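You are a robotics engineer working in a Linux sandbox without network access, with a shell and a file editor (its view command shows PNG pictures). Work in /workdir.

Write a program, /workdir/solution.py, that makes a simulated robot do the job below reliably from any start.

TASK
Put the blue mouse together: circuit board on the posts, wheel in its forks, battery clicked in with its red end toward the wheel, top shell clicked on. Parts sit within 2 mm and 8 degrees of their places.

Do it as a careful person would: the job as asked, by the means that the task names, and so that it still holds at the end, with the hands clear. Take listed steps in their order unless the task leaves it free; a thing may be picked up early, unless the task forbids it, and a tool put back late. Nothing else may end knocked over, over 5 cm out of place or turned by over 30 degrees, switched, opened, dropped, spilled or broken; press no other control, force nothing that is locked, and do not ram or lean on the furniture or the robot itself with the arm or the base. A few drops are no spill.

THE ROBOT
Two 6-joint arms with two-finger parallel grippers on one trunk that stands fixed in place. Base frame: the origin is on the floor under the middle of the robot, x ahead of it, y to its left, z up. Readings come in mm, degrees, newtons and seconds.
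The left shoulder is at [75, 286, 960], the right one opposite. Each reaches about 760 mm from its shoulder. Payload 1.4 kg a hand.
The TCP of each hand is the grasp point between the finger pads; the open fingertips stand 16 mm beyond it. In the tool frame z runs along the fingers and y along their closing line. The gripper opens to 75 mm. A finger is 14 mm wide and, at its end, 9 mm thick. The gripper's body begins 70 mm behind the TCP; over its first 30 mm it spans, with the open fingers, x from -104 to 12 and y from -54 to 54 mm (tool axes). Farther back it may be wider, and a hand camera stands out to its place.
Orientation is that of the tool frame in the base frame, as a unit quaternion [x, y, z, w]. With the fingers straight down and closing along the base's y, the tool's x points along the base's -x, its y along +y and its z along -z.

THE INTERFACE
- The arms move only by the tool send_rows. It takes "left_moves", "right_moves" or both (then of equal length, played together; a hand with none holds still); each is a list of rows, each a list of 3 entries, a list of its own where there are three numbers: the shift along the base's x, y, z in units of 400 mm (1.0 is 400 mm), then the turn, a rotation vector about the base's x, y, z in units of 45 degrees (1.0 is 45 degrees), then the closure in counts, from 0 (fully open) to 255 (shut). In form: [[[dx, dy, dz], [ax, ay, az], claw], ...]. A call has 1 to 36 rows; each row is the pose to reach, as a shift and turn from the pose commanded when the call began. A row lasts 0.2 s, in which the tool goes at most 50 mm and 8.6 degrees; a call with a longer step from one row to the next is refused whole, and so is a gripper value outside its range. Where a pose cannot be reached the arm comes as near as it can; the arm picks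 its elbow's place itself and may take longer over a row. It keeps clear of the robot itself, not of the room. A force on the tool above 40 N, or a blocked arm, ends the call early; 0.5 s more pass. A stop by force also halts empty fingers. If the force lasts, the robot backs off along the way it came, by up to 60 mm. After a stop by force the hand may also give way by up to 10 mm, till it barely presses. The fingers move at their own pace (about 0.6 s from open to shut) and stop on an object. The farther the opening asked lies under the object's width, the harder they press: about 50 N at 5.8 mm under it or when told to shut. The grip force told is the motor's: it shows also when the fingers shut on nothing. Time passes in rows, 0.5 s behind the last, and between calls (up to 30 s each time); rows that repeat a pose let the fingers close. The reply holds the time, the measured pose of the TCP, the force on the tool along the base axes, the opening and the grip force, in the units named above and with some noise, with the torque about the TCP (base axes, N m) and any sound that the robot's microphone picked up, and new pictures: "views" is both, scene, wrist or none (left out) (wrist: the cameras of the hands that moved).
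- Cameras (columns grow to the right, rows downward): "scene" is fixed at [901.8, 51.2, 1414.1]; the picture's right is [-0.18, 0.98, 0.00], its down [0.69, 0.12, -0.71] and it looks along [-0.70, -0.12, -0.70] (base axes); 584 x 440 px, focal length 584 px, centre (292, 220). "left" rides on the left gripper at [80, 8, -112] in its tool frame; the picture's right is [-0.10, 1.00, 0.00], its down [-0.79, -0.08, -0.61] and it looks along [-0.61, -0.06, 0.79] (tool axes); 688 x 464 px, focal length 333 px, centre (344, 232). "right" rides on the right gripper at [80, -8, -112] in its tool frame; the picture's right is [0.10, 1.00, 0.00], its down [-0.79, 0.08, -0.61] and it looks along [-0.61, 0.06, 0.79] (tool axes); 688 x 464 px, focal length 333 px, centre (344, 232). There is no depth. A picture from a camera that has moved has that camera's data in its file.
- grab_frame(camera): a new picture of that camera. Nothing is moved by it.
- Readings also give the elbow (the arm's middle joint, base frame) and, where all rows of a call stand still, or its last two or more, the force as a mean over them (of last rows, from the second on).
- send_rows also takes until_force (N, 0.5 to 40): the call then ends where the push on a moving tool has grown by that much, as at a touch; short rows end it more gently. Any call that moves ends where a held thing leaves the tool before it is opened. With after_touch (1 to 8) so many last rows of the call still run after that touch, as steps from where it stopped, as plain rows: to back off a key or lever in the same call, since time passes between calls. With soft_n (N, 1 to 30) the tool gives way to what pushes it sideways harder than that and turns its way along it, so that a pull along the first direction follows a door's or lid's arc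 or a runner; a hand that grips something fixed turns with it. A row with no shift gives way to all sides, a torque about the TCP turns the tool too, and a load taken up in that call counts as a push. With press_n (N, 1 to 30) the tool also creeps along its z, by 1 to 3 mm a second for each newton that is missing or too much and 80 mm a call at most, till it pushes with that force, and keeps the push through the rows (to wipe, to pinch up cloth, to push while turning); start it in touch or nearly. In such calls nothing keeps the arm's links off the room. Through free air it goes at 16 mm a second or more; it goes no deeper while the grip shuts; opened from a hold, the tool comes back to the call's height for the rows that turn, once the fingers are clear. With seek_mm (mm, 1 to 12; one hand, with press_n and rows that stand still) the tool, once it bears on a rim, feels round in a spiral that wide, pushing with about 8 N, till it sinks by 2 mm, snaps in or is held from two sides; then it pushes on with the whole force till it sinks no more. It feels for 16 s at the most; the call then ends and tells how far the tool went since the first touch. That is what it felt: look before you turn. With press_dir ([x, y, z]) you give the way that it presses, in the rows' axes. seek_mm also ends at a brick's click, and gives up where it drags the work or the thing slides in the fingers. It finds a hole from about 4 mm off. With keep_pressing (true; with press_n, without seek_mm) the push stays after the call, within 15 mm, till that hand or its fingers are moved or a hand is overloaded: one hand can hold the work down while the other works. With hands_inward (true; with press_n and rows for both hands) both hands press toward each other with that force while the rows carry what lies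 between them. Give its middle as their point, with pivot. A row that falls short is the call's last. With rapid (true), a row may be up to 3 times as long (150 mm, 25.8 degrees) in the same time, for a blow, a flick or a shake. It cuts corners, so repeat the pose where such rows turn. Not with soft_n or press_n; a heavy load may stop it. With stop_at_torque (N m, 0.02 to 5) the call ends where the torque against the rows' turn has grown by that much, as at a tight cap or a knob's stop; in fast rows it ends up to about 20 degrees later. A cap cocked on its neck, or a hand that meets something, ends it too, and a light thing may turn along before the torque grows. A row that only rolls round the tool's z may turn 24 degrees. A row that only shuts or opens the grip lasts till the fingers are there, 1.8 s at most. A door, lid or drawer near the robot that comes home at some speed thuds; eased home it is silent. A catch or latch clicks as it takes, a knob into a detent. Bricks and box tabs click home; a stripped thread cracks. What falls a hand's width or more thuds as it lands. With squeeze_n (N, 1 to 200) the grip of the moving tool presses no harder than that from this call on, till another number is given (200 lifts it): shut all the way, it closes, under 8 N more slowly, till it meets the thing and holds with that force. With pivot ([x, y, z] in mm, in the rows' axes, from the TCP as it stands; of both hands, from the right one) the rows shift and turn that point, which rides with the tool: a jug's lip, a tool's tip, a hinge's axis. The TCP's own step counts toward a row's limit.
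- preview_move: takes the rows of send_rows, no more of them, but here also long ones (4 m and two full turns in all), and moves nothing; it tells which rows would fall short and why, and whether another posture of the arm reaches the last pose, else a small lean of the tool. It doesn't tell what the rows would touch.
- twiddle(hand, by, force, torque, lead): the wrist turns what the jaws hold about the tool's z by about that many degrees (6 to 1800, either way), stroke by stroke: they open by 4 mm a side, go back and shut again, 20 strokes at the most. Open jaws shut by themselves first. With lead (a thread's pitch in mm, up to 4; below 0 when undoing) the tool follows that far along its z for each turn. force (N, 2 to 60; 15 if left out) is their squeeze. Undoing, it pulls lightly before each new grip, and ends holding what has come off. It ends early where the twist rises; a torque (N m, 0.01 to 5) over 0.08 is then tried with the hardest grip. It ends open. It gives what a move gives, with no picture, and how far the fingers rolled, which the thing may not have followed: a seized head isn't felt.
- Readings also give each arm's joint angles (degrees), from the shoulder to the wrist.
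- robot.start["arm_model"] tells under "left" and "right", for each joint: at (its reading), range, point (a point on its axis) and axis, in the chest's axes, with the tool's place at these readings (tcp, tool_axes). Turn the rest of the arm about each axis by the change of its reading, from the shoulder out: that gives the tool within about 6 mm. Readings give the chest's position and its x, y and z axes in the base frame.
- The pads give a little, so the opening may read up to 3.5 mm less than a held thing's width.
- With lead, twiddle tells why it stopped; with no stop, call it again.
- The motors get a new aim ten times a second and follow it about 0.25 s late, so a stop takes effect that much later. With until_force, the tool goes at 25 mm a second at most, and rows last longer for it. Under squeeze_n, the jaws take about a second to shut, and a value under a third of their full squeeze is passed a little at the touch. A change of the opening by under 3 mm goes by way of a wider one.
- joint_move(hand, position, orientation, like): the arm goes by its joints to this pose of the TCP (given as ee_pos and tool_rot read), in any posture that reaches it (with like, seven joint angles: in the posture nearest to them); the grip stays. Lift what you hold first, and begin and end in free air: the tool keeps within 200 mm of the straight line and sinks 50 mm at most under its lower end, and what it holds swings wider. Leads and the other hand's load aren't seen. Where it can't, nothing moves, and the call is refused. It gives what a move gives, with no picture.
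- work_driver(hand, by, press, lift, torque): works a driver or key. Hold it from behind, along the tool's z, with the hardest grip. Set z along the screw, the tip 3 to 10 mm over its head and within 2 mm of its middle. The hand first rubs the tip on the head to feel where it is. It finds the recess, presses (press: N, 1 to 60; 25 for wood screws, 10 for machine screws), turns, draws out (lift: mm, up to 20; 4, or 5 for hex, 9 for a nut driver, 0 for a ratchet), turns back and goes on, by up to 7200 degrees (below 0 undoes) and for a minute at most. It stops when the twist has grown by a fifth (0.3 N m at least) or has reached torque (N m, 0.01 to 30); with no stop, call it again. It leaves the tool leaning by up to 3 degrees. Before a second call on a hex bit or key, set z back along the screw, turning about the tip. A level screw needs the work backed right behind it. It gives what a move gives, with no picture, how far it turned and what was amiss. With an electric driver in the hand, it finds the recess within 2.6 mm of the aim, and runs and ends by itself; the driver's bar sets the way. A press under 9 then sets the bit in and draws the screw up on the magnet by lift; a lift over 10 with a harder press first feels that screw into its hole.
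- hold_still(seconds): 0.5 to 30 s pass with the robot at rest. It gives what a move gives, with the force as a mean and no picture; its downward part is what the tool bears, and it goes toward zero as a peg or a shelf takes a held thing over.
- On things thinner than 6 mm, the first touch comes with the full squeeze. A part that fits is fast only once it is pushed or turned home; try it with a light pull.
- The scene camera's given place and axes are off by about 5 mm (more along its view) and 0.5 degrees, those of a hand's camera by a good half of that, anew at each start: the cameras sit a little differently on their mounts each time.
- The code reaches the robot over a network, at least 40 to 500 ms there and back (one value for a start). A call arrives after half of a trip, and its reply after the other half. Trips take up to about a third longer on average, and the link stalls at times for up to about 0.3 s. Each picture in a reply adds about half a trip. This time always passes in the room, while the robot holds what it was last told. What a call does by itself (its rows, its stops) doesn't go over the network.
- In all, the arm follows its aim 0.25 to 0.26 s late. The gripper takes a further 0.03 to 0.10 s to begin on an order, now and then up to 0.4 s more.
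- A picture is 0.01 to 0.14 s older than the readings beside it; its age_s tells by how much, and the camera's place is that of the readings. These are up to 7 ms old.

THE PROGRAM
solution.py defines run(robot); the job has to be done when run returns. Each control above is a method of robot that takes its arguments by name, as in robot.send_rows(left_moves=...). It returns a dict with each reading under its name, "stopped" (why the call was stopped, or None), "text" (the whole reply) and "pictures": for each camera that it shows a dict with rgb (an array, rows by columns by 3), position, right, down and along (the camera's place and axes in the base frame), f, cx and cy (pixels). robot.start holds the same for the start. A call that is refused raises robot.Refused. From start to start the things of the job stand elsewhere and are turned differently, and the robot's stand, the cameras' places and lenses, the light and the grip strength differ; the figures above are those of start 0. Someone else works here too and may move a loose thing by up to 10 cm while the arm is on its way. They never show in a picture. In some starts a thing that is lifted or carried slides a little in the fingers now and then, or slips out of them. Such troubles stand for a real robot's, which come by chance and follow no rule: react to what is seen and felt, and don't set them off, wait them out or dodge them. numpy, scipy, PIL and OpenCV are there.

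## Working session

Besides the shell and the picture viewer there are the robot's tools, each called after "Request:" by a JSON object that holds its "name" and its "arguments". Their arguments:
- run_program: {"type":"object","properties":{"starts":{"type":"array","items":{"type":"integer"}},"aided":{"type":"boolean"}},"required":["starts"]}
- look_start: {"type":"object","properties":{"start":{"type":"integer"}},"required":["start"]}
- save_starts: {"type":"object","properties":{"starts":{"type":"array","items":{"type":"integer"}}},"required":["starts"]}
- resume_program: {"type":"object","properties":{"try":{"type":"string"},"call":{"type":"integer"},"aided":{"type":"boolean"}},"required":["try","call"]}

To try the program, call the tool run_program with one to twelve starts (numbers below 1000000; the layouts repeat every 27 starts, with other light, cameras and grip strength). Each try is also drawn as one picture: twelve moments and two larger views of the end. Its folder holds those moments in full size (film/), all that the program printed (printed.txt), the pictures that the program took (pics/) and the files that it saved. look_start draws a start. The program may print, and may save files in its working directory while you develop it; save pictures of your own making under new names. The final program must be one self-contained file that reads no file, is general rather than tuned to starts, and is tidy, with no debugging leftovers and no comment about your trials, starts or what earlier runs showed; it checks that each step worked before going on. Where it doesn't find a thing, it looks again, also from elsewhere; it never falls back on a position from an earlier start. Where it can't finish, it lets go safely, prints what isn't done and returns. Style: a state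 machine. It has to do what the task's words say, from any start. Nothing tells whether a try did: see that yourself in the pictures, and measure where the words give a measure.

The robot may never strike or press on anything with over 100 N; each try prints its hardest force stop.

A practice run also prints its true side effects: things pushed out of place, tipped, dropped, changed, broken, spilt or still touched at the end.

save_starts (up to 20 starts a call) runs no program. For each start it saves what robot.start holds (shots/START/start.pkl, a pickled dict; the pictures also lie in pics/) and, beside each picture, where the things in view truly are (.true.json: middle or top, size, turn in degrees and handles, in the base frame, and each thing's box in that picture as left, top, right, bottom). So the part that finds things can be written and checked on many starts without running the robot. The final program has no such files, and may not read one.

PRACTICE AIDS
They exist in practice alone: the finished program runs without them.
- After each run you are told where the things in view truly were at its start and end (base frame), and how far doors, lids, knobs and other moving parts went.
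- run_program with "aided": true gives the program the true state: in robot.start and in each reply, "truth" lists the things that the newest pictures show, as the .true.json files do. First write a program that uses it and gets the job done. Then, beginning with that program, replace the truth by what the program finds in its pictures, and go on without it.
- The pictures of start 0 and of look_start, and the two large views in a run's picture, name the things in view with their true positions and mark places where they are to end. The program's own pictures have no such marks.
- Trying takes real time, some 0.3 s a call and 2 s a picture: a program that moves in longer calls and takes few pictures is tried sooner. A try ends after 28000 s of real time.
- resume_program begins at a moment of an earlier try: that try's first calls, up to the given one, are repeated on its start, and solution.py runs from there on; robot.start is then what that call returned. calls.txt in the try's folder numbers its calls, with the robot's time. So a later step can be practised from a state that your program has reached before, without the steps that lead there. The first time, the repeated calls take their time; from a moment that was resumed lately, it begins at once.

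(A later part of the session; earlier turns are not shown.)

```bash
cd /workdir && cat src/e_arm.py src/f_belief.py
```

```text
# ---------------------------------------------------------------- the arms

JOINTS = [0, 1, 3, 4, 5, 6]
LEVER = np.array([1, 1, 1, 150, 150, 150])


class Arm:
    """An arm's kinematics and its moves, all in terms of its own readings."""

    def __init__(self, robot, side):
        self.robot, self.side = robot, side
        start = robot.start
        model = start["arm_model"][side]
        chest = pose(start["chest position"], np.array(start["chest axes"]).T)
        self.zero = np.array(model["at"])[JOINTS] * DEG
        self.limits = np.array(model["range"])[JOINTS].T * DEG
        self.pivots = apply(chest, model["point"])[JOINTS]
        self.axes = unit(np.array(model["axis"])[JOINTS] @ chest[:3, :3].T)
        self.rest = chest @ pose(model["tcp"], Rotation.from_matrix(np.array(model["tool_axes"]).T).as_matrix())
        self.claw = 0
        self.read(start)
        self.aim = self.forward(self.joints)[0]
        self.mount = inverse(self.aim) @ Picture(start["pictures"][side]).frame

    def forward(self, joints):
        """The tool's pose, how each joint nudges it, and the joints' places and axes."""
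        rot, shift = np.eye(3), np.zeros(3)
        pivots, axes = np.empty((6, 3)), np.empty((6, 3))
        for i in range(6):
            pivots[i], axes[i] = rot @ self.pivots[i] + shift, rot @ self.axes[i]
            rot = rot @ turn(self.axes[i] * (joints[i] - self.zero[i]))
            shift = pivots[i] - rot @ self.pivots[i]
        tool = pose(shift, rot) @ self.rest
        slopes = np.c_[np.cross(axes, tool[:3, 3] - pivots) @ tool[:3, :3], axes @ tool[:3, :3]].T
        return tool, slopes, pivots, axes

    def solve(self, goal, joints):
        """The joint angles for a tool pose, from a guess; None if it is out of reach."""
        for _ in range(25):
            tool, slopes = self.forward(joints)[:2]
            miss, slopes = difference(tool, goal) * LEVER, slopes * LEVER[:, None]
            if np.linalg.norm(miss) < 0.01:
                return joints
            step = np.linalg.solve(slopes.T @ slopes + 4 * np.eye(6), slopes.T @ miss)
            joints = np.clip(joints + step * min(1, 0.5 / np.abs(step).max()), *(self.limits + [[-0.2], [0.2]]))
            joints[2] = max(joints[2], 15 * DEG)
        return None

    def posture(self, goal):
        """Joint angles with the elbow up for a tool pose, from scratch."""
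        toward = goal[:3, 3] - self.pivots[0]
        joints = np.array([np.arctan2(toward[1], toward[0]) * self.axes[0, 2], 0.7, 1.3, 1.0, np.pi / 2, 0])
        tool, slopes = self.forward(joints)[:2]
        joints[5] = heading(inverse(tool) @ goal) * np.sign(slopes[5, 5])
        return self.solve(goal, joints) if abs(joints[5]) < self.limits[1, 5] + 0.4 else None

    def loads(self, joints):
        """The weight's torque on the shoulder, the elbow and the two wrist joints, roughly scaled."""
        tool, _, pivots, axes = self.forward(joints)
        masses = np.array([apply(tool, (-44, 0, -110)), 0.8 * pivots[3], 0.8 * pivots[2]])
        weights = np.array([1, 0.8, 0.8])
        return np.array([np.cross(masses[:n].sum(0) - weights[:n].sum() * pivots[i], -Z) @ axes[i]
                         for i, n in ((1, 3), (2, 2), (3, 1), (4, 1))]) / 300

    def read(self, reply):
        side = self.side
        self.joints = np.array(reply[side + "_joint angles"])[JOINTS] * DEG
        self.sharpen(pose(reply[side + "_ee_pos"], Rotation.from_quat(reply[side + "_tool_rot"]).as_matrix()))
        self.opening = float(reply[side + "_opening"])
        self.force = np.array(reply[side + "_contact_force"], float)

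    def sharpen(self, tool):
        """Brings the coarsely rounded joint angles in line with a reading of the tool's pose."""
        frame, slopes = self.forward(self.joints)[:2]
        weighted = slopes.T * LEVER ** 2
        self.joints = self.joints + np.linalg.solve(weighted @ slopes + 40 ** 2 * np.eye(6),
                                                    weighted @ difference(frame, tool))

    def send(self, poses, **options):
        """Commands tool poses, one for each row."""
        rows = [[((p[:3, 3] - self.aim[:3, 3]) / 400).tolist(),
                 (turn_vector(p[:3, :3] @ self.aim[:3, :3].T) / (45 * DEG)).tolist(), self.claw] for p in poses]
        reply = self.robot.send_rows(**{self.side + "_moves": rows}, views="none", **options)
        self.read(reply)
        cut_short = reply["stopped"] or "out of reach" in reply["text"]
        self.aim = self.forward(self.joints)[0] if cut_short else poses[-1]
        return reply

    def follow(self, waypoints, pace=35.0, rest=3, **options):
        """Moves through waypoints in joint space, at most pace mm a row, and rests there."""
        poses, joints = [], self.commanded()
        for goal in waypoints:
            spans = [np.abs(self.forward(at)[1] @ (goal - joints)) for at in (joints, (joints + goal) / 2, goal)]
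            count = max(max(np.linalg.norm(s[:3]) / pace, np.linalg.norm(s[3:]) / (7.5 * DEG)) for s in spans)
            poses += [self.forward(at)[0] for at in np.linspace(joints, goal, int(count) + 2)[1:]]
            joints = goal
        poses += poses[-1:] * rest
        replies = []
        while poses and not (replies and replies[-1]["stopped"]):
            count = next((i for i, p in enumerate(poses[:36])
                          if np.linalg.norm(difference(self.aim, p)[3:]) > 150 * DEG), 36)
            replies.append(self.send(poses[:count], **options))
            poses = poses[count:]
        return replies[-1]

    def commanded(self):
        joints = self.solve(self.aim, self.joints)
        return self.joints if joints is None else joints


# ---------------------------------------------------------------- what is known, and how well

def spreads(shift, angle):
    """A covariance of a pose from its spreads in mm and in degrees."""
    return np.diag(np.r_[np.broadcast_to(shift, 3), np.broadcast_to(angle, 3) * DEG] ** 2)


def adjoint(frame):
    rot = frame[:3, :3]
    return np.block([[rot, np.cross(frame[:3, 3], rot.T).T], [np.zeros((3, 3)), rot]])


class Link:
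    """A pose, and how each unknown nudges it."""

    def __init__(self, frame, slopes):
        self.frame, self.slopes = frame, slopes

    def __matmul__(self, other):
        return Link(self.frame @ other.frame, adjoint(inverse(other.frame)) @ self.slopes + other.slopes)

    def inverse(self):
        return Link(inverse(self.frame), -adjoint(self.frame) @ self.slopes)


OFFSET, SAG, DRIFT = slice(0, 6), slice(6, 10), slice(10, 16)
DRIFT_SPREAD, DRIFT_SPAN = np.array([0.15, 0.2, 0.2, 0.3, 0.25, 0.3]) * DEG, 60 * DEG
BENCH_HEIGHT = 764.0


class Belief:
    """A Kalman filter over the arms' errors, the cameras' mounts and the things' poses."""

    def __init__(self, arms, scene_camera, things):
        self.arms = arms
        sizes = {**dict.fromkeys(arms, 16), **{name: 6 for name in
                 ("left camera", "right camera", "scene camera", "bench", *things)}}
        ends = np.cumsum(list(sizes.values()))
        self.blocks = {name: slice(end - size, end) for (name, size), end in zip(sizes.items(), ends)}
        self.cov = np.zeros((ends[-1], ends[-1]))
        self.frames, self.parents, self.errors, self.last_joints = {}, {}, {}, {}
        for side, arm in arms.items():
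            self.errors[side], self.last_joints[side] = np.zeros(16), arm.joints
            block = self.blocks[side]
            self.cov[block, block] = np.diag(np.r_[[2.2 * DEG] * 6, [0.6 * DEG] * 4, DRIFT_SPREAD] ** 2)
            self.put(side + " camera", arm.mount, spreads((2.5, 2.5, 4), 0.3), side)
        self.put("scene camera", scene_camera, spreads((4, 4, 7), 0.45))
        self.put("bench", pose(BENCH_HEIGHT * Z), spreads((0, 0, 8), (0.1, 0.1, 0)))

    def put(self, name, frame, cov, parent=None):
        """Starts a thing afresh, relative to its parent."""
        block = self.blocks[name]
        self.cov[block], self.cov[:, block] = 0, 0
        self.cov[block, block] = cov
        self.frames[name], self.parents[name] = frame, parent

    def loosen(self, name, cov):
        block = self.blocks[name]
        self.cov[block, block] += cov

    def attach(self, name, parent):
        """From now on the thing rides with this parent."""
        link = self.between(parent, name)
        change = np.eye(len(self.cov))
        change[self.blocks[name]] = link.slopes
        self.cov = change @ self.cov @ change.T
        self.frames[name], self.parents[name] = link.frame, parent

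    def joint_errors(self, side, joints):
        """How far the true joints are from these readings, and how that depends on the unknowns."""
        slopes = np.c_[np.eye(6), np.eye(6)[:, 1:5] * self.arms[side].loads(joints), np.eye(6)]
        return slopes @ self.errors[side], slopes

    def tool_at(self, side, joints):
        return self.arms[side].forward(joints + self.joint_errors(side, joints)[0])[0]

    def joints_for(self, side, goal, near=None):
        """The joint readings at which the tool truly is at the goal; None if it can't get there."""
        arm = self.arms[side]
        joints = arm.posture(goal) if near is None else arm.solve(goal, near)
        return None if joints is None else joints - self.joint_errors(side, joints)[0]

    def locate(self, name):
        slopes = np.zeros((6, len(self.cov)))
        if name in self.arms:
            arm = self.arms[name]
            error, inner = self.joint_errors(name, arm.joints)
            frame, outer = arm.forward(arm.joints + error)[:2]
            slopes[:, self.blocks[name]] = outer @ inner
            return Link(frame, slopes)
        slopes[:, self.blocks[name]] = np.eye(6)
        link = Link(self.frames[name], slopes)
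        return self.locate(self.parents[name]) @ link if self.parents[name] else link

    def between(self, origin, name):
        return self.locate(origin).inverse() @ self.locate(name)

    def __getitem__(self, name):
        return self.locate(name).frame

    def doubt(self, link):
        return link.slopes @ self.cov @ link.slopes.T

    def advance(self, side):
        """The part of an arm's error that follows no rule changes as the arm moves."""
        joints = self.arms[side].joints
        kept = np.exp(-(np.linalg.norm(joints - self.last_joints[side]) + 0.1 * DEG) / DRIFT_SPAN)
        rows = np.arange(len(self.cov))[self.blocks[side]][DRIFT]
        self.errors[side][DRIFT] *= kept
        self.cov[rows] *= kept
        self.cov[:, rows] *= kept
        self.cov[rows, rows] += (1 - kept ** 2) * DRIFT_SPREAD ** 2
        self.last_joints[side] = joints

    def absorb(self, origin, name, frame, information, pull=0.0, noise=0.0):
        """Takes in a measured pose of a thing in the origin's axes; pull is the data's slope there."""
        total = np.zeros(len(self.cov))
        for _ in range(3):
            link = self.between(origin, name)
            cross = self.cov @ link.slopes.T
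            gain = cross @ np.linalg.inv(information @ (link.slopes @ cross + noise) + np.eye(6))
            step = gain @ (pull - information @ (difference(frame, link.frame) - link.slopes @ total)) - total
            total += step
            for key, block in self.blocks.items():
                if key in self.errors:
                    self.errors[key] += step[block]
                elif key in self.frames:
                    self.frames[key] = nudge(self.frames[key], step[block])
        self.cov = self.cov - gain @ information @ cross.T
        self.cov = (self.cov + self.cov.T) / 2
```

```bash
cd /workdir && cat src/d_vision.py src/g_sight.py
```

```text
# ---------------------------------------------------------------- fitting models to pictures

BACKGROUND = np.array([165.0, 165.0, 155.0])


class Picture:
    """One camera picture. Its frame is the camera's pose: x right, y down, z along the view."""

    def __init__(self, data):
        self.rgb = np.ascontiguousarray(data["rgb"])
        self.smooth = cv2.GaussianBlur(self.rgb.astype(np.float32), (0, 0), 0.6)
        axes = np.c_[data["right"], data["down"], data["along"]]
        self.frame = pose(data["position"], Rotation.from_matrix(axes).as_matrix())
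        self.focal = float(data["f"])
        self.centre = np.array([data["cx"], data["cy"]], float) - 0.5
        self.size = np.array(self.rgb.shape[1::-1])

    def halved(self):
        small = copy.copy(self)
        vars(small).pop("slopes", None)
        small.smooth = cv2.pyrDown(self.smooth)
        small.focal, small.centre, small.size = self.focal / 2, self.centre / 2, (self.size + 1) // 2
        return small

    def slopes(self):
        soft = cv2.GaussianBlur(self.smooth, (0, 0), 1.0)
        return np.pad(np.dstack(np.gradient(soft, axis=(1, 0))), ((100, 100), (100, 100), (0, 0)))

    def pyramid(self, pixels):
        """Ever finer copies of the picture, from one in which this span is at most 100 pixels."""
        return (self.halved.pyramid(pixels / 2) if pixels > 100 else []) + [self]

    def project(self, points):
        """Pixels of points that are given in the camera's axes."""
        return points[..., :2] / np.maximum(points[..., 2:], 1.0) * self.focal + self.centre

    def ray(self, pixels):
        flat = (np.asarray(pixels, float) - self.centre) / self.focal
        return np.concatenate([flat, np.ones(flat.shape[:-1] + (1,))], -1)

    def contains(self, pixels, margin=2):
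        return ((pixels > margin) & (pixels < self.size - 1 - margin)).all(-1)

    def read(self, pixels):
        grid = np.float32(pixels).reshape(len(pixels), -1, 2)
        found = cv2.remap(self.smooth, grid, None, cv2.INTER_LINEAR, borderMode=cv2.BORDER_REPLICATE)
        return found.reshape(pixels.shape[:-1] + (3,))


class Drawing:
    """What a picture should show of some models, each at a pose in the camera's axes."""

    def __init__(self, picture, placed):
        self.picture = picture
        up = picture.frame[2, :3]
        corners, normals, colours, owners = [], [], [], []
        for index, (model, frame) in enumerate(placed):
            points = apply(frame, model.points)[model.faces]
            normal = model.normals @ frame[:3, :3].T
            shown = ((points[:, 0] * normal).sum(1) < 0) & (points[:, :, 2].min(1) > 5)
            light = 0.6 + 0.4 * np.clip(normal[shown] @ up, 0, 1)
            corners.append(points[shown])
            normals.append(normal[shown])
            colours.append(model.colours[shown] * light[:, None])
            owners.append(np.full(shown.sum(), index))
        corners, self.normals = np.concatenate(corners), np.concatenate(normals)
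        self.colours = np.vstack(colours + [BACKGROUND])
        self.owners = np.concatenate(owners + [[-1]])
        self.offsets = (corners[:, 0] * self.normals).sum(1)
        self.flat = picture.project(corners)
        self.low, self.high = self.flat.min(1), self.flat.max(1)

    def cast(self, pixels):
        """The nearest face at each pixel (-1 for none) and its depth."""
        u, v = pixels[:, :1], pixels[:, 1:]
        row, face = np.nonzero((u >= self.low[:, 0]) & (u <= self.high[:, 0])
                               & (v >= self.low[:, 1]) & (v <= self.high[:, 1]))
        a = self.flat[face] - pixels[row, None]
        b = np.roll(a, 1, axis=1)
        inside = (a[..., 0] * b[..., 1] - a[..., 1] * b[..., 0] >= 0).all(1)
        row, face = row[inside], face[inside]
        depth = self.offsets[face] / (self.picture.ray(pixels[row]) * self.normals[face]).sum(1)
        order = np.argsort(-depth)
        faces, depths = np.full(len(pixels), -1), np.full(len(pixels), np.inf)
        faces[row[order]], depths[row[order]] = face[order], depth[order]
        return faces, depths


class Edges:
    """Points on a model's visible edges, with the colour step that each should show."""

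    def __init__(self, picture, model, frame, others=(), spacing=2.5, least=10.0):
        points = apply(frame, model.points)
        facing = ((points[model.faces[:, 0]] * (model.normals @ frame[:3, :3].T)).sum(1) < 0)[model.sides]
        ends = model.edges[(facing[:, 0] != facing[:, 1]) | (facing[:, 0] & model.sharp)]
        is_seam = np.r_[np.zeros(len(ends), bool), np.ones(len(model.lines), bool)]
        ends = np.vstack([ends, model.lines])
        flat = picture.project(points)
        along = flat[ends[:, 1]] - flat[ends[:, 0]]
        length = np.minimum(np.linalg.norm(along, axis=1), 1000) * (points[ends, 2].min(1) > 5)
        counts = np.diff(np.round(np.r_[0, np.cumsum(length)] / spacing)).astype(int)
        edge = np.repeat(np.arange(len(ends)), counts)
        share = (np.arange(len(edge)) - (np.cumsum(counts) - counts)[edge] + 0.5) / counts[edge]
        ends, is_seam = ends[edge], is_seam[edge]
        own = model.points[ends[:, 0]] * (1 - share[:, None]) + model.points[ends[:, 1]] * share[:, None]
        seen = apply(frame, own)
        pixels = picture.project(seen)
        normals = unit(along[edge][:, ::-1] * (-1, 1))
        drawing = Drawing(picture, [(model, frame), *others])
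        behind, depth_behind = drawing.cast(pixels - 0.35 * normals)
        ahead, depth_ahead = drawing.cast(pixels + 0.35 * normals)
        step = drawing.colours[ahead] - drawing.colours[behind]
        step[is_seam] = -0.5 * drawing.colours[ahead[is_seam]]
        contrast = np.linalg.norm(step, axis=1)
        slack = np.where(is_seam, 1.5, 0.4)
        keep = picture.contains(pixels) & (contrast > least) & (
            np.maximum(depth_behind, depth_ahead) > seen[:, 2] - slack)
        self.ends, self.share, self.is_seam = ends[keep], share[keep], is_seam[keep]
        self.points, self.pixels, self.normals = own[keep], pixels[keep], normals[keep]
        self.contrast, step = contrast[keep], step[keep]
        tint = step - step.mean(1, keepdims=True)
        tinted = np.clip((np.linalg.norm(tint, axis=1, keepdims=True) - 15) / 25, 0, 1) * ~self.is_seam[:, None]
        shaded = (np.maximum(drawing.owners[behind], drawing.owners[ahead]) > 0)[keep, None]
        self.step = unit(step - np.where(shaded, np.minimum(2 * tinted, 1), 0.75 * tinted) * (step - tint))
        self.picture = picture

    def __len__(self):
        return len(self.points)

    def scan(self, reach):
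        """Measures how well the expected step shows across each edge point, every half pixel."""
        steps = np.arange(-reach - 1.5, reach + 1.6, 0.5)
        across = self.pixels[:, None] + steps[None, :, None] * self.normals[:, None]
        side = self.normals[:, None, ::-1] * (-1, 1)
        colours = sum(self.picture.read(across + k * side) for k in (-1, 0, 1)) / 3
        level = (colours * self.step[:, None]).sum(2)
        slope = level[:, 4:-2] - level[:, 2:-4]
        ridge = level[:, 3:-3] - np.maximum(level[:, :-6], level[:, 6:])
        self.response = np.maximum(np.where(self.is_seam[:, None], ridge, slope), 0)
        self.steps = steps[3:-3]
        left, mid, right = self.response[:, :-2], self.response[:, 1:-1], self.response[:, 2:]
        is_peak = (mid > left) & (mid >= right)
        self.peaks = self.steps[1:-1] + 0.25 * (right - left) / np.maximum(2 * mid - left - right, 1e-6) * is_peak
        expected = 2.0 + 0.08 * self.contrast[:, None]
        self.strength = is_peak * mid ** 2 / (mid ** 2 + expected ** 2)

    def match(self, offsets, spread):
        """For each point, moved by its offset: the miss to the best peak nearby, and a weight."""
        misses = self.peaks - offsets[:, None]
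        merit = self.strength ** 2 / (1 + (misses / spread) ** 2) ** 2
        rows, best = np.arange(len(self)), merit.argmax(1)
        return misses[rows, best], merit[rows, best]

    def linearise(self, frame):
        """Each point's offset across its edge at this pose, and how a nudge changes that."""
        seen = apply(frame, self.points)
        pixels = self.picture.project(seen)
        pull = np.c_[self.normals * self.picture.focal,
                     -((pixels - self.picture.centre) * self.normals).sum(1)] / seen[:, 2:]
        pull = pull @ frame[:3, :3]
        return ((pixels - self.pixels) * self.normals).sum(1), np.c_[pull, np.cross(self.points, pull)]


class Fit:
    """A model's pose in a camera's axes, the share of its edges found, and the pose's information."""

    def __init__(self, frame, score, information, count):
        self.frame, self.score, self.information, self.count = frame, score, information, count


EDGE_NOISE = 1.0


def refine(picture, model, frame, others=(), reaches=(6, 3, 2), prior=None, spacing=2.5):
    """Moves a model from a near pose onto its edges. The prior is (pose, information matrix)."""
    anchor, firmness = prior or (frame, np.diag([1 / 20 ** 2] * 3 + [1 / 0.2 ** 2] * 3))
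    for reach in reaches:
        edges = Edges(picture, model, frame, others, spacing)
        if len(edges) < 12:
            return Fit(frame, 0.0, np.zeros((6, 6)), 0)
        edges.scan(reach + 1)
        for spread in np.geomspace(0.6 * reach, max(0.2 * reach, 0.7), 6):
            offsets, slopes = edges.linearise(frame)
            misses, weights = edges.match(offsets, spread)
            weighted = slopes.T * weights / EDGE_NOISE ** 2
            information = weighted @ slopes
            frame = nudge(frame, np.linalg.solve(information + firmness,
                                                 weighted @ misses + firmness @ difference(frame, anchor)))
    weights = edges.match(edges.linearise(frame)[0], 1.2)[1]
    importance = np.minimum(edges.contrast, 60)
    return Fit(frame, float(weights @ importance / importance.sum()), information, len(edges))


def slide(picture, model, frame, others=(), reach=30, least=30.0):
    """Shifts a model across the picture to where its edges show best; gives the pose and a score."""
    edges = Edges(picture, model, frame, others, least=least)
    if len(edges) < 8:
        return frame, 0.0
    total = np.zeros((2 * reach + 1, 2 * reach + 1), np.float32)
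    solid = ~edges.is_seam
    wanted = np.float32(edges.normals[:, :, None] * edges.step[:, None]).reshape(-1, 6)
    for (u, v), want, contrast in zip(np.round(edges.pixels[solid]).astype(int) + 100, wanted[solid],
                                      edges.contrast[solid]):
        found = picture.slopes[v - reach:v + reach + 1, u - reach:u + reach + 1] @ want
        total += found / (np.abs(found) + 0.06 * contrast + 1)
    v, u = np.unravel_index(total.argmax(), total.shape)
    middle = picture.project(frame[:3, 3])
    before, after = unit(picture.ray([middle, middle + (u - reach, v - reach)]))
    return pose(rot=turn(np.cross(before, after))) @ frame, float(total.max() / max(solid.sum(), 1))


# ---------------------------------------------------------------- seeing things

FIT_NOISE = spreads(0.15, 0.25)
DEPTH_NOISE = 0.003


class Sighting:
    """The best fit of a thing's model in a picture, given what is believed plus some slack."""

    def __init__(self, belief, picture, camera, name, model, others=(), slack=0.0):
        self.belief, self.picture, self.camera, self.name = belief, picture, camera, name
        self.model, self.others, self.slack = model, others, slack
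        link = belief.between(camera, name)
        self.guess = link.frame
        along = np.r_[self.guess[:3, 3] @ self.guess[:3, :3], 0, 0, 0] * DEPTH_NOISE
        self.noise = FIT_NOISE + np.outer(along, along)
        self.doubt = belief.doubt(link) + self.noise + slack
        self.firmness = np.linalg.inv(self.doubt)
        self.fit, self.score, self.surprise = None, 0.0, 0.0

    def settle(self, frame, levels, reaches=(4, 2)):
        """Refines a start from coarse to fine, and keeps the result if it is the best so far."""
        for level in levels:
            fit = refine(level, self.model, frame, self.others, reaches, (self.guess, self.firmness))
            frame, reaches = fit.frame, (2.5, 2)
        step = difference(self.guess, frame)
        surprise = float(np.sqrt(step @ self.firmness @ step))
        if self.fit is None or fit.score - 0.002 * surprise ** 2 > self.score - 0.002 * self.surprise ** 2:
            self.fit, self.score, self.surprise = fit, fit.score, surprise

    def nearby(self):
        self.settle(self.guess, [self.picture])
        return self

    def around(self):
        """Tries the shifts, turns and distances that the doubt allows."""
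        depth = max(self.guess[2, 3], 50)
        levels = self.picture.pyramid(self.model.length * self.picture.focal / depth)
        blur = np.sqrt(np.trace(self.doubt[:3, :3]) / 3)
        reach = int(np.clip(3.5 * blur * levels[0].focal / depth, 4, 60))

        def best_of(starts, keep):
            tries = [slide(levels[0], self.model, start, self.others, reach) for start in starts]
            return [frame for frame, _ in sorted(tries, key=lambda found: -found[1])[:keep]]

        count = min(int(np.sqrt(self.doubt[5, 5]) * 2.5 / (7 * DEG) + 0.5), 4)
        starts = best_of([self.guess @ pose(rot=turn(7 * DEG * k * Z)) for k in range(-count, count + 1)], 2)
        reach = 6
        if blur > 0.015 * depth:
            starts = best_of([pose(scale * start[:3, 3], start[:3, :3]) for start in starts
                              for scale in (0.945, 1, 1.055)], len(starts) + 1)
        slant = np.sqrt(self.doubt[3, 3] + self.doubt[4, 4])
        if slant > 12 * DEG:
            starts = best_of(starts + [start @ pose(rot=turn(np.r_[axis, 0])) for start in starts[:2]
                                       for axis in circle(22 * DEG, 8)], 4)
        for start in starts:
            self.settle(start, levels, (5, 3, 2))
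        shifted = slide(self.picture, self.model, self.fit.frame, self.others, 10, least=10)[0]
        self.settle(shifted, [self.picture], (5, 3, 2))
        return self

    def accept(self):
        self.belief.loosen(self.name, self.slack)
        pull = self.firmness @ difference(self.guess, self.fit.frame)
        self.belief.absorb(self.camera, self.name, self.fit.frame, self.fit.information, pull, self.noise)


def blobs(picture, camera, part):
    """Places on the bench where the picture shows a patch of the part's colour and size, with their misfit."""
    colours = picture.smooth.reshape(-1, 3)
    brightness = colours.sum(1)
    white = np.median(colours[(brightness >= np.percentile(brightness, 60)) & (colours.max(1) < 250)
                              | (brightness <= np.percentile(brightness, 1))], axis=0) + 1
    hue, saturation, value = cv2.split(cv2.cvtColor(picture.smooth * (white.mean() / white), cv2.COLOR_RGB2HSV))
    height = BENCH_HEIGHT + part.middle

    def on_bench(pixel):
        ray = camera[:3, :3] @ picture.ray(pixel)
        depth = (height - camera[2, 3]) / min(ray[2], -0.1)
        return camera[:3, 3] + depth * ray, depth / picture.focal

    def disc(width):
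        return cv2.getStructuringElement(cv2.MORPH_ELLIPSE, (int(width / on_bench(picture.centre)[1] / 2) * 2 + 1,) * 2)

    if part.hue is None:
        around = cv2.morphologyEx(value, cv2.MORPH_CLOSE, np.ones_like(disc(70)))
        mask = cv2.morphologyEx(np.uint8((value < 0.72 * around) & (saturation < 0.4)), cv2.MORPH_CLOSE, disc(8))
        mask = cv2.morphologyEx(mask, cv2.MORPH_OPEN, disc(22))
    else:
        middle, spread, least = part.hue
        mask = np.uint8((np.abs((hue - middle + 180) % 360 - 180) < spread) & (saturation * value > 6)
                        & (saturation > least))
        mask = cv2.morphologyEx(mask, cv2.MORPH_CLOSE, disc(9))
    found = []
    _, _, stats, centres = cv2.connectedComponentsWithStats(mask)
    for area, centre in zip(stats[1:, cv2.CC_STAT_AREA], centres[1:]):
        place, scale = on_bench(centre)
        misfit = abs(np.log(area * scale ** 2 / part.area))
        if misfit < 1.9 and 150 < place[0] < 720 and abs(place[1]) < 600:
            found.append((misfit, place))
    return found


def recognise(picture, camera, part, place, others=()):
    """Tries the part at a place in every heading, and leaning if it may; gives the best fit."""
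    view = inverse(camera)
    depth = apply(view, place)[2]
    levels = picture.pyramid(1.5 * part.model.length * picture.focal / depth)
    reach = int(16 * levels[0].focal / depth) + 2
    firmness = np.linalg.inv(spreads(10, (part.lean / 2 + 3, part.lean / 2 + 3, 10)))
    best = None
    for leans in ([(0, 0)], circle(22 * DEG, 6))[:1 + (part.lean > 10)]:
        tries = [slide(levels[0], part.model,
                       view @ pose(place, turn(np.r_[lean, 0]) @ turn(yaw * Z)) @ pose(-part.centre), others, reach)
                 for lean in leans for yaw in np.arange(0, 360, 12) * DEG]
        for start, _ in sorted(tries, key=lambda found: -found[1])[:5]:
            frame, reaches = start, (5, 3, 2)
            for level in levels:
                fit = refine(level, part.model, frame, others, reaches, (start, firmness))
                frame, reaches = fit.frame, (3, 2)
            best = fit if best is None or fit.score > best.score else best
        if best.score > part.sure + 0.1:
            break
    return best
```

```bash
cd /workdir && cat src/h_plan.py src/i_work.py
```

```text
# ---------------------------------------------------------------- choosing how to hold a part

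FINGERTIP = np.array([-1.6, 0, 16])
DOWN = np.diag([-1.0, 1, -1])
HOVER = 45
BEAM = (pose(), np.array([-50, -432, 0]), np.array([172, 432, 862]))
# A finger takes up the room of these blocks: tool z of the lower face, x of the back, thickness.
FINGER_BLOCKS = ((16, -8.6, 9), (4.5, -38, 12), (-16, -66, 20), (-42, -95, 22))


@functools.cache
def hand_points(opening):
    """Points on the underside of the fingers, the gripper's body and its camera, in the tool's axes."""
    fingers = [(x, side * (opening / 2 + out), z) for z, back, thick in FINGER_BLOCKS for side in (-1, 1)
               for x in np.linspace(back, 5.4, int(-back / 10) + 2) for out in (0, thick)]
    body = itertools.product(np.linspace(-104, 12, 5), np.linspace(-54, 54, 5), [-70])
    camera = [(x, y, z) for x, z in ((55, -92), (80, -103), (105, -120)) for y in (-32, 0, 32)]
    return np.array([*fingers, *body, *camera])


def clearance(points, boxes):
    """The least distance from the points to boxes, each given as (frame, low corner, high corner)."""
    least = np.inf
    for frame, low, high in boxes:
        inside = apply(inverse(frame), points)
        outside = np.maximum(low - inside, inside - high)
        least = min(least, (np.linalg.norm(np.maximum(outside, 0), axis=1) + np.minimum(outside.max(1), 0)).min())
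    return least


def strain(arm, joints):
    """Grows as a posture nears the joints' limits or full stretch."""
    if joints is None:
        return np.inf
    margins = np.minimum(joints - arm.limits[0], arm.limits[1] - joints) / DEG
    elbow = joints[2] / DEG
    if margins.min() < 3 or elbow < 24:
        return np.inf
    return (np.maximum(20 - margins, 0) ** 2).sum() / 100 + (max(52 - elbow, 0) / 12) ** 2


@dataclasses.dataclass
class Grasp:
    """A way to hold a part: facing tells at which of its ends the camera is; the angles are in degrees."""
    part: Part
    side: str
    facing: int
    pitch: float
    lean: float
    shift: float

    @property
    def oddness(self):
        return (abs(self.pitch) / 18) ** 2 + (self.lean / 5) ** 2 + (self.shift / 14) ** 2 + 0.5 * (self.facing > 0)

    def tool(self, held=False):
        """The tool's pose in the part's axes. Once held, a part with flat sides lies square to the pads."""
        lean = 0 if held and self.part.axis != 1 else self.lean
        rot = turn(lean * DEG * Y) @ np.c_[self.facing * Y, self.facing * X, -Z] @ turn(self.pitch * DEG * Y)
        rise = 7 * abs(np.sin(self.pitch * DEG)) + (self.part.width / 2 + 6) * abs(np.sin(lean * DEG))
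        return pose(np.add(self.part.hold, (0, self.shift, rise)), rot) @ pose(-FINGERTIP)


def grasps(part, sides):
    return sorted((Grasp(part, *choice) for choice in itertools.product(
        sides, (-1, 1), range(-35, part.steepest + 1, 5), (0, -4, 4, -8, 8), part.shifts)), key=lambda grasp: grasp.oddness)


def awkwardness(belief, grasp, frame, boxes, held):
    """How awkward it is to have the hand on the part at this pose, and above it; infinite if impossible."""
    arm, tool = belief.arms[grasp.side], grasp.tool(held)
    hand = hand_points(grasp.part.width + grasp.part.room)
    points = apply(frame @ tool, hand)
    gap = min(clearance(points, boxes), points[hand[:, 2] < 0, 2].min() - belief["bench"][2, 3] - 6)
    if gap < 0:
        return np.inf
    joints = belief.joints_for(grasp.side, frame @ tool)
    cost = strain(arm, joints)
    if np.isfinite(cost):
        cost += strain(arm, belief.joints_for(grasp.side, frame @ pose(HOVER * Z) @ tool, joints))
    return cost / 2 + (max(10 - gap, 0) / 4) ** 2


def best_grasp(belief, part, source, target, boxes, sides, limit=np.inf):
    """The easiest grasp that takes the part from one pose to the other, and its cost."""
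    best, at_target = None, {}
    for grasp in grasps(part, sides):
        if grasp.oddness >= limit:
            break
        key = grasp.side, grasp.tool(held=True).tobytes()
        if key not in at_target:
            at_target[key] = awkwardness(belief, grasp, target, boxes, held=True)
        cost = grasp.oddness + at_target[key]
        if cost < limit:
            cost += awkwardness(belief, grasp, source, boxes, held=False)
        if cost < limit:
            best, limit = grasp, cost
    return best, limit


# ---------------------------------------------------------------- looking and moving

SIDES = {"left": 1, "right": -1}


class Trouble(Exception):
    """A step has not worked."""


class Workplace:
    """The arms and cameras, used in terms of where things truly are."""

    def __init__(self, robot):
        self.robot = robot
        self.arms = {side: Arm(robot, side) for side in SIDES}
        names = [part.name for part in (BASE, *ORDER)] + [side + " fingers" for side in SIDES]
        self.belief = Belief(self.arms, Picture(robot.start["pictures"]["scene"]).frame, names)
        for side in SIDES:
            self.belief.put(side + " fingers", np.eye(4), 0, side)
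        self.known = set()
        self.parked = set()
        self.side = "left"
        self.picture = self.camera = None

    @property
    def arm(self):
        return self.arms[self.side]

    @property
    def tool(self):
        return self.belief[self.side]

    def place_of(self, part):
        return self.belief[part.name]

    def is_held(self, part):
        return part in self.known and self.belief.parents[part.name] in SIDES

    # ---- looking

    def look(self, scene=False):
        """Takes a picture with the working hand's camera, or with the scene's."""
        source = "scene" if scene else self.side
        self.picture = Picture(self.robot.grab_frame(camera=source)["pictures"][source])
        self.camera = source + " camera"
        if not scene:
            self.arm.sharpen(self.picture.frame @ inverse(self.arm.mount))
            self.belief.advance(self.side)
            if not any(map(self.is_held, self.known)):
                fingers = Sighting(self.belief, self.picture, self.camera, self.side + " fingers",
                                   gripper(self.arm.opening)).nearby().around()
                if fingers.score > 0.5 and fingers.surprise < 5:
                    fingers.accept()

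    def in_the_way(self, part):
        """The other models that may hide some of the part, in the camera's axes."""
        others = [(other.model, other.name) for other in (BASE, *ORDER) if other in self.known - {part}]
        others.append((gripper(self.arm.opening), self.side))
        return [(model, self.belief.between(self.camera, name).frame) for model, name in others]

    def spot(self, part, slacks=(0,), lenient=True):
        """Fits a known part in the newest picture, with ever more slack; tells whether it is there."""
        others = self.in_the_way(part)
        best = None
        for slack in slacks:
            sighting = Sighting(self.belief, self.picture, self.camera, part.name, part.model, others, slack)
            sighting.nearby().around()
            expected = slack is slacks[0] and sighting.surprise < 3 and lenient
            good = sighting.score > part.sure * (0.65 if expected else 1) and sighting.surprise < 6 and sighting.fit.count > 30
            if good and (best is None or sighting.score > best.score + 0.04):
                best = sighting
            if best and best.score > part.sure + 0.15 and best.surprise < 3:
                break
        if best:
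            best.accept()
        return best is not None

    def patches(self, part, near, radius):
        """Where the newest picture shows the part's colour, likeliest first."""
        found = blobs(self.picture, self.belief[self.camera], part)
        return [place for _, place in sorted(found, key=lambda blob: blob[0] + np.linalg.norm(blob[1] - near) / radius)]

    def identify(self, part, place):
        """Tries to recognise the part near a place in the newest picture, and from then on knows it."""
        camera = self.belief[self.camera]
        others = self.in_the_way(part)
        fit = recognise(self.picture, camera, part, place, others)
        if fit.score < part.sure - 0.05 or fit.count < 40:
            return False
        frame = camera @ fit.frame
        if part is WHEEL and frame[:3, 0] @ self.place_of(BASE)[:3, 0] < 0:
            frame = frame @ pose(rot=turn(np.pi * Z))
        if part.lean < 10:
            frame = pose(frame[:3, 3], turn(heading(frame) * Z))
        level = self.belief["bench"][2, 3] + part.rest + 0.15 * part.lean
        frame[:3, 3] += (frame[:3, 3] - camera[:3, 3]) * (level - frame[2, 3]) / (frame[2, 3] - camera[2, 3])
        self.belief.put(part.name, inverse(self.belief["bench"]) @ frame,
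                        part.spreads((15, 15, 0.3 if part is BASE else 4), (part.lean, part.lean, 6)), "bench")
        self.known.add(part)
        if not self.spot(part, lenient=False):
            self.known.discard(part)
        return part in self.known

    def notice(self, parts):
        """Brings up to date which of these loose parts lie in the newest picture, and where."""
        middle = self.tool[:3, 3]
        for part in parts:
            if part in self.known and self.in_view(part) and not self.spot(part, (0, part.spreads(5, 5))):
                self.known.discard(part)
            for place in self.patches(part, middle, 150)[:1]:
                if part not in self.known and np.linalg.norm(place - middle) < 190:
                    self.identify(part, place)

    def in_view(self, part):
        seen = apply(self.belief.between(self.camera, part.name).frame, part.centre)
        pixel = self.picture.project(seen)
        hand = Drawing(self.picture, [(gripper(self.arm.opening), self.belief.between(self.camera, self.side).frame)])
        return seen[2] < 320 and self.picture.contains(pixel, 20) and hand.cast(pixel[None])[0][0] < 0

    # ---- moving

    def boxes(self, *ignored):
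        """What the hand must keep clear of."""
        return [BEAM] + [(self.place_of(part), part.low, part.high) for part in self.known
                         if part not in ignored and not self.is_held(part)]

    def use(self, side):
        """Makes this the working hand; the other one gets out of the way."""
        if side != self.side:
            self.park()
        self.side = side

    def park(self):
        if self.side not in self.parked:
            self.travel(pose((250, 310 * SIDES[self.side], 980), DOWN))
            self.parked.add(self.side)

    def raised(self, frame, height, near):
        """Joint angles for a pose lifted to a height, with the fingers swung outward if need be."""
        place = frame[:3, 3] + max(height - frame[2, 3], 0) * Z
        sideways = unit(np.cross(place - self.arm.pivots[0], Z))
        for swing in np.arange(0, 31, 5) * DEG:
            joints = self.belief.joints_for(self.side, pose(place, turn(swing * sideways) @ frame[:3, :3]), near)
            if np.isfinite(strain(self.arm, joints)):
                return joints
        return near

    def travel(self, goal, near=None):
        """Goes up, across and down to a pose, as low as is clear of everything known."""
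        end = self.belief.joints_for(self.side, goal, near)
        if end is None:
            raise Trouble("a pose is out of reach")
        points = [hand_points(round(self.arm.opening))]
        points += [apply(self.belief.frames[part.name], list(itertools.product(*zip(part.low, part.high))))
                   for part in self.known if self.is_held(part)]
        points, boxes, start = np.vstack(points), self.boxes(), self.tool
        level = self.belief["bench"][2, 3]
        lowest = level + 130 if max(start[2, 3], goal[2, 3]) > level + 180 else min(start[2, 3], goal[2, 3])
        for height in np.arange(lowest, max(lowest, level + 200) + 1, 15):
            route = [self.raised(start, height, self.arm.joints), self.raised(goal, height, end)]
            swept = np.vstack([apply(self.belief.tool_at(self.side, joints), points)
                               for joints in np.linspace(*route, 16)])
            if min(clearance(swept, boxes), swept[:, 2].min() - level - 8) > 22:
                break
        self.parked.discard(self.side)
        self.check(self.arm.follow([*route, end]))
        reached = self.arm.forward(self.arm.joints)[0]
        if np.linalg.norm(difference(reached, self.arm.aim)[:3]) > 14:
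            self.arm.aim = reached

    def check(self, reply):
        if reply["stopped"]:
            raise Trouble("the arm was stopped: " + str(reply["stopped"]))
        if "out of reach" in reply["text"]:
            raise Trouble("the arm fell short of a pose")

    def miss(self, goal):
        """How far the fingertips are from where they would be at the goal."""
        return apply(goal, FINGERTIP) - apply(self.tool, FINGERTIP)

    def shift(self, goal, pace=12.0, rest=2, **options):
        """Moves the command by as much as the tool is from the goal."""
        arm = self.arm
        joints = self.belief.joints_for(self.side, goal, arm.joints)
        if joints is not None:
            aim = arm.forward(joints)[0] @ inverse(arm.forward(arm.joints)[0]) @ arm.aim
            joints = arm.solve(aim, joints)
        if joints is None:
            raise Trouble("a pose is out of reach")
        return arm.follow([joints], pace, rest, **options)

    def steer(self, goal, across=1.0, upright=2.0, tries=3):
        """Brings the tool to a pose nearby, to within so many mm across and in height."""
        for attempt in range(tries):
            miss = self.miss(goal)
            if attempt and miss[2] < 0 and self.arm.force[2] > 3:
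                break
            if np.linalg.norm(difference(self.tool, goal)[3:]) > 1.5 * DEG:
                self.check(self.shift(goal))
            elif np.hypot(*miss[:2]) > across or abs(miss[2]) > upright:
                miss[2] *= abs(miss[2]) > upright
                self.check(self.shift(pose(0.9 * miss) @ self.tool))
            else:
                break

    def grip(self, opening):
        self.arm.claw = int(np.clip(round(255 * (1 - opening / 75)), 0, 255))
        self.arm.send([self.arm.aim] * 4)

    def viewpoint(self, place, distance=85):
        """The hand and the pose from which a place on the bench is most easily seen."""
        choices = []
        for side, arm in self.arms.items():
            toward = place - arm.pivots[0]
            for pitch in range(0, -50, -10):
                rot = turn(np.arctan2(toward[1], toward[0]) * Z) @ DOWN @ turn(pitch * DEG * Y)
                goal = pose(place, rot) @ pose(-FINGERTIP - distance * Z)
                cost = strain(arm, self.belief.joints_for(side, goal)) + (pitch / 20) ** 2 + (side != self.side)
                cost += (max(25 - clearance(apply(goal, hand_points(75)), self.boxes()), 0) / 5) ** 2
                choices.append((cost, side, goal))
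        cost, side, goal = min(choices, key=lambda choice: choice[0])
        if np.isinf(cost):
            raise Trouble("a place is out of reach")
        return side, goal

    def peer(self, place, distance=85):
        side, goal = self.viewpoint(place, distance)
        self.use(side)
        self.arm.claw = 0
        self.travel(goal)
        self.look()
```

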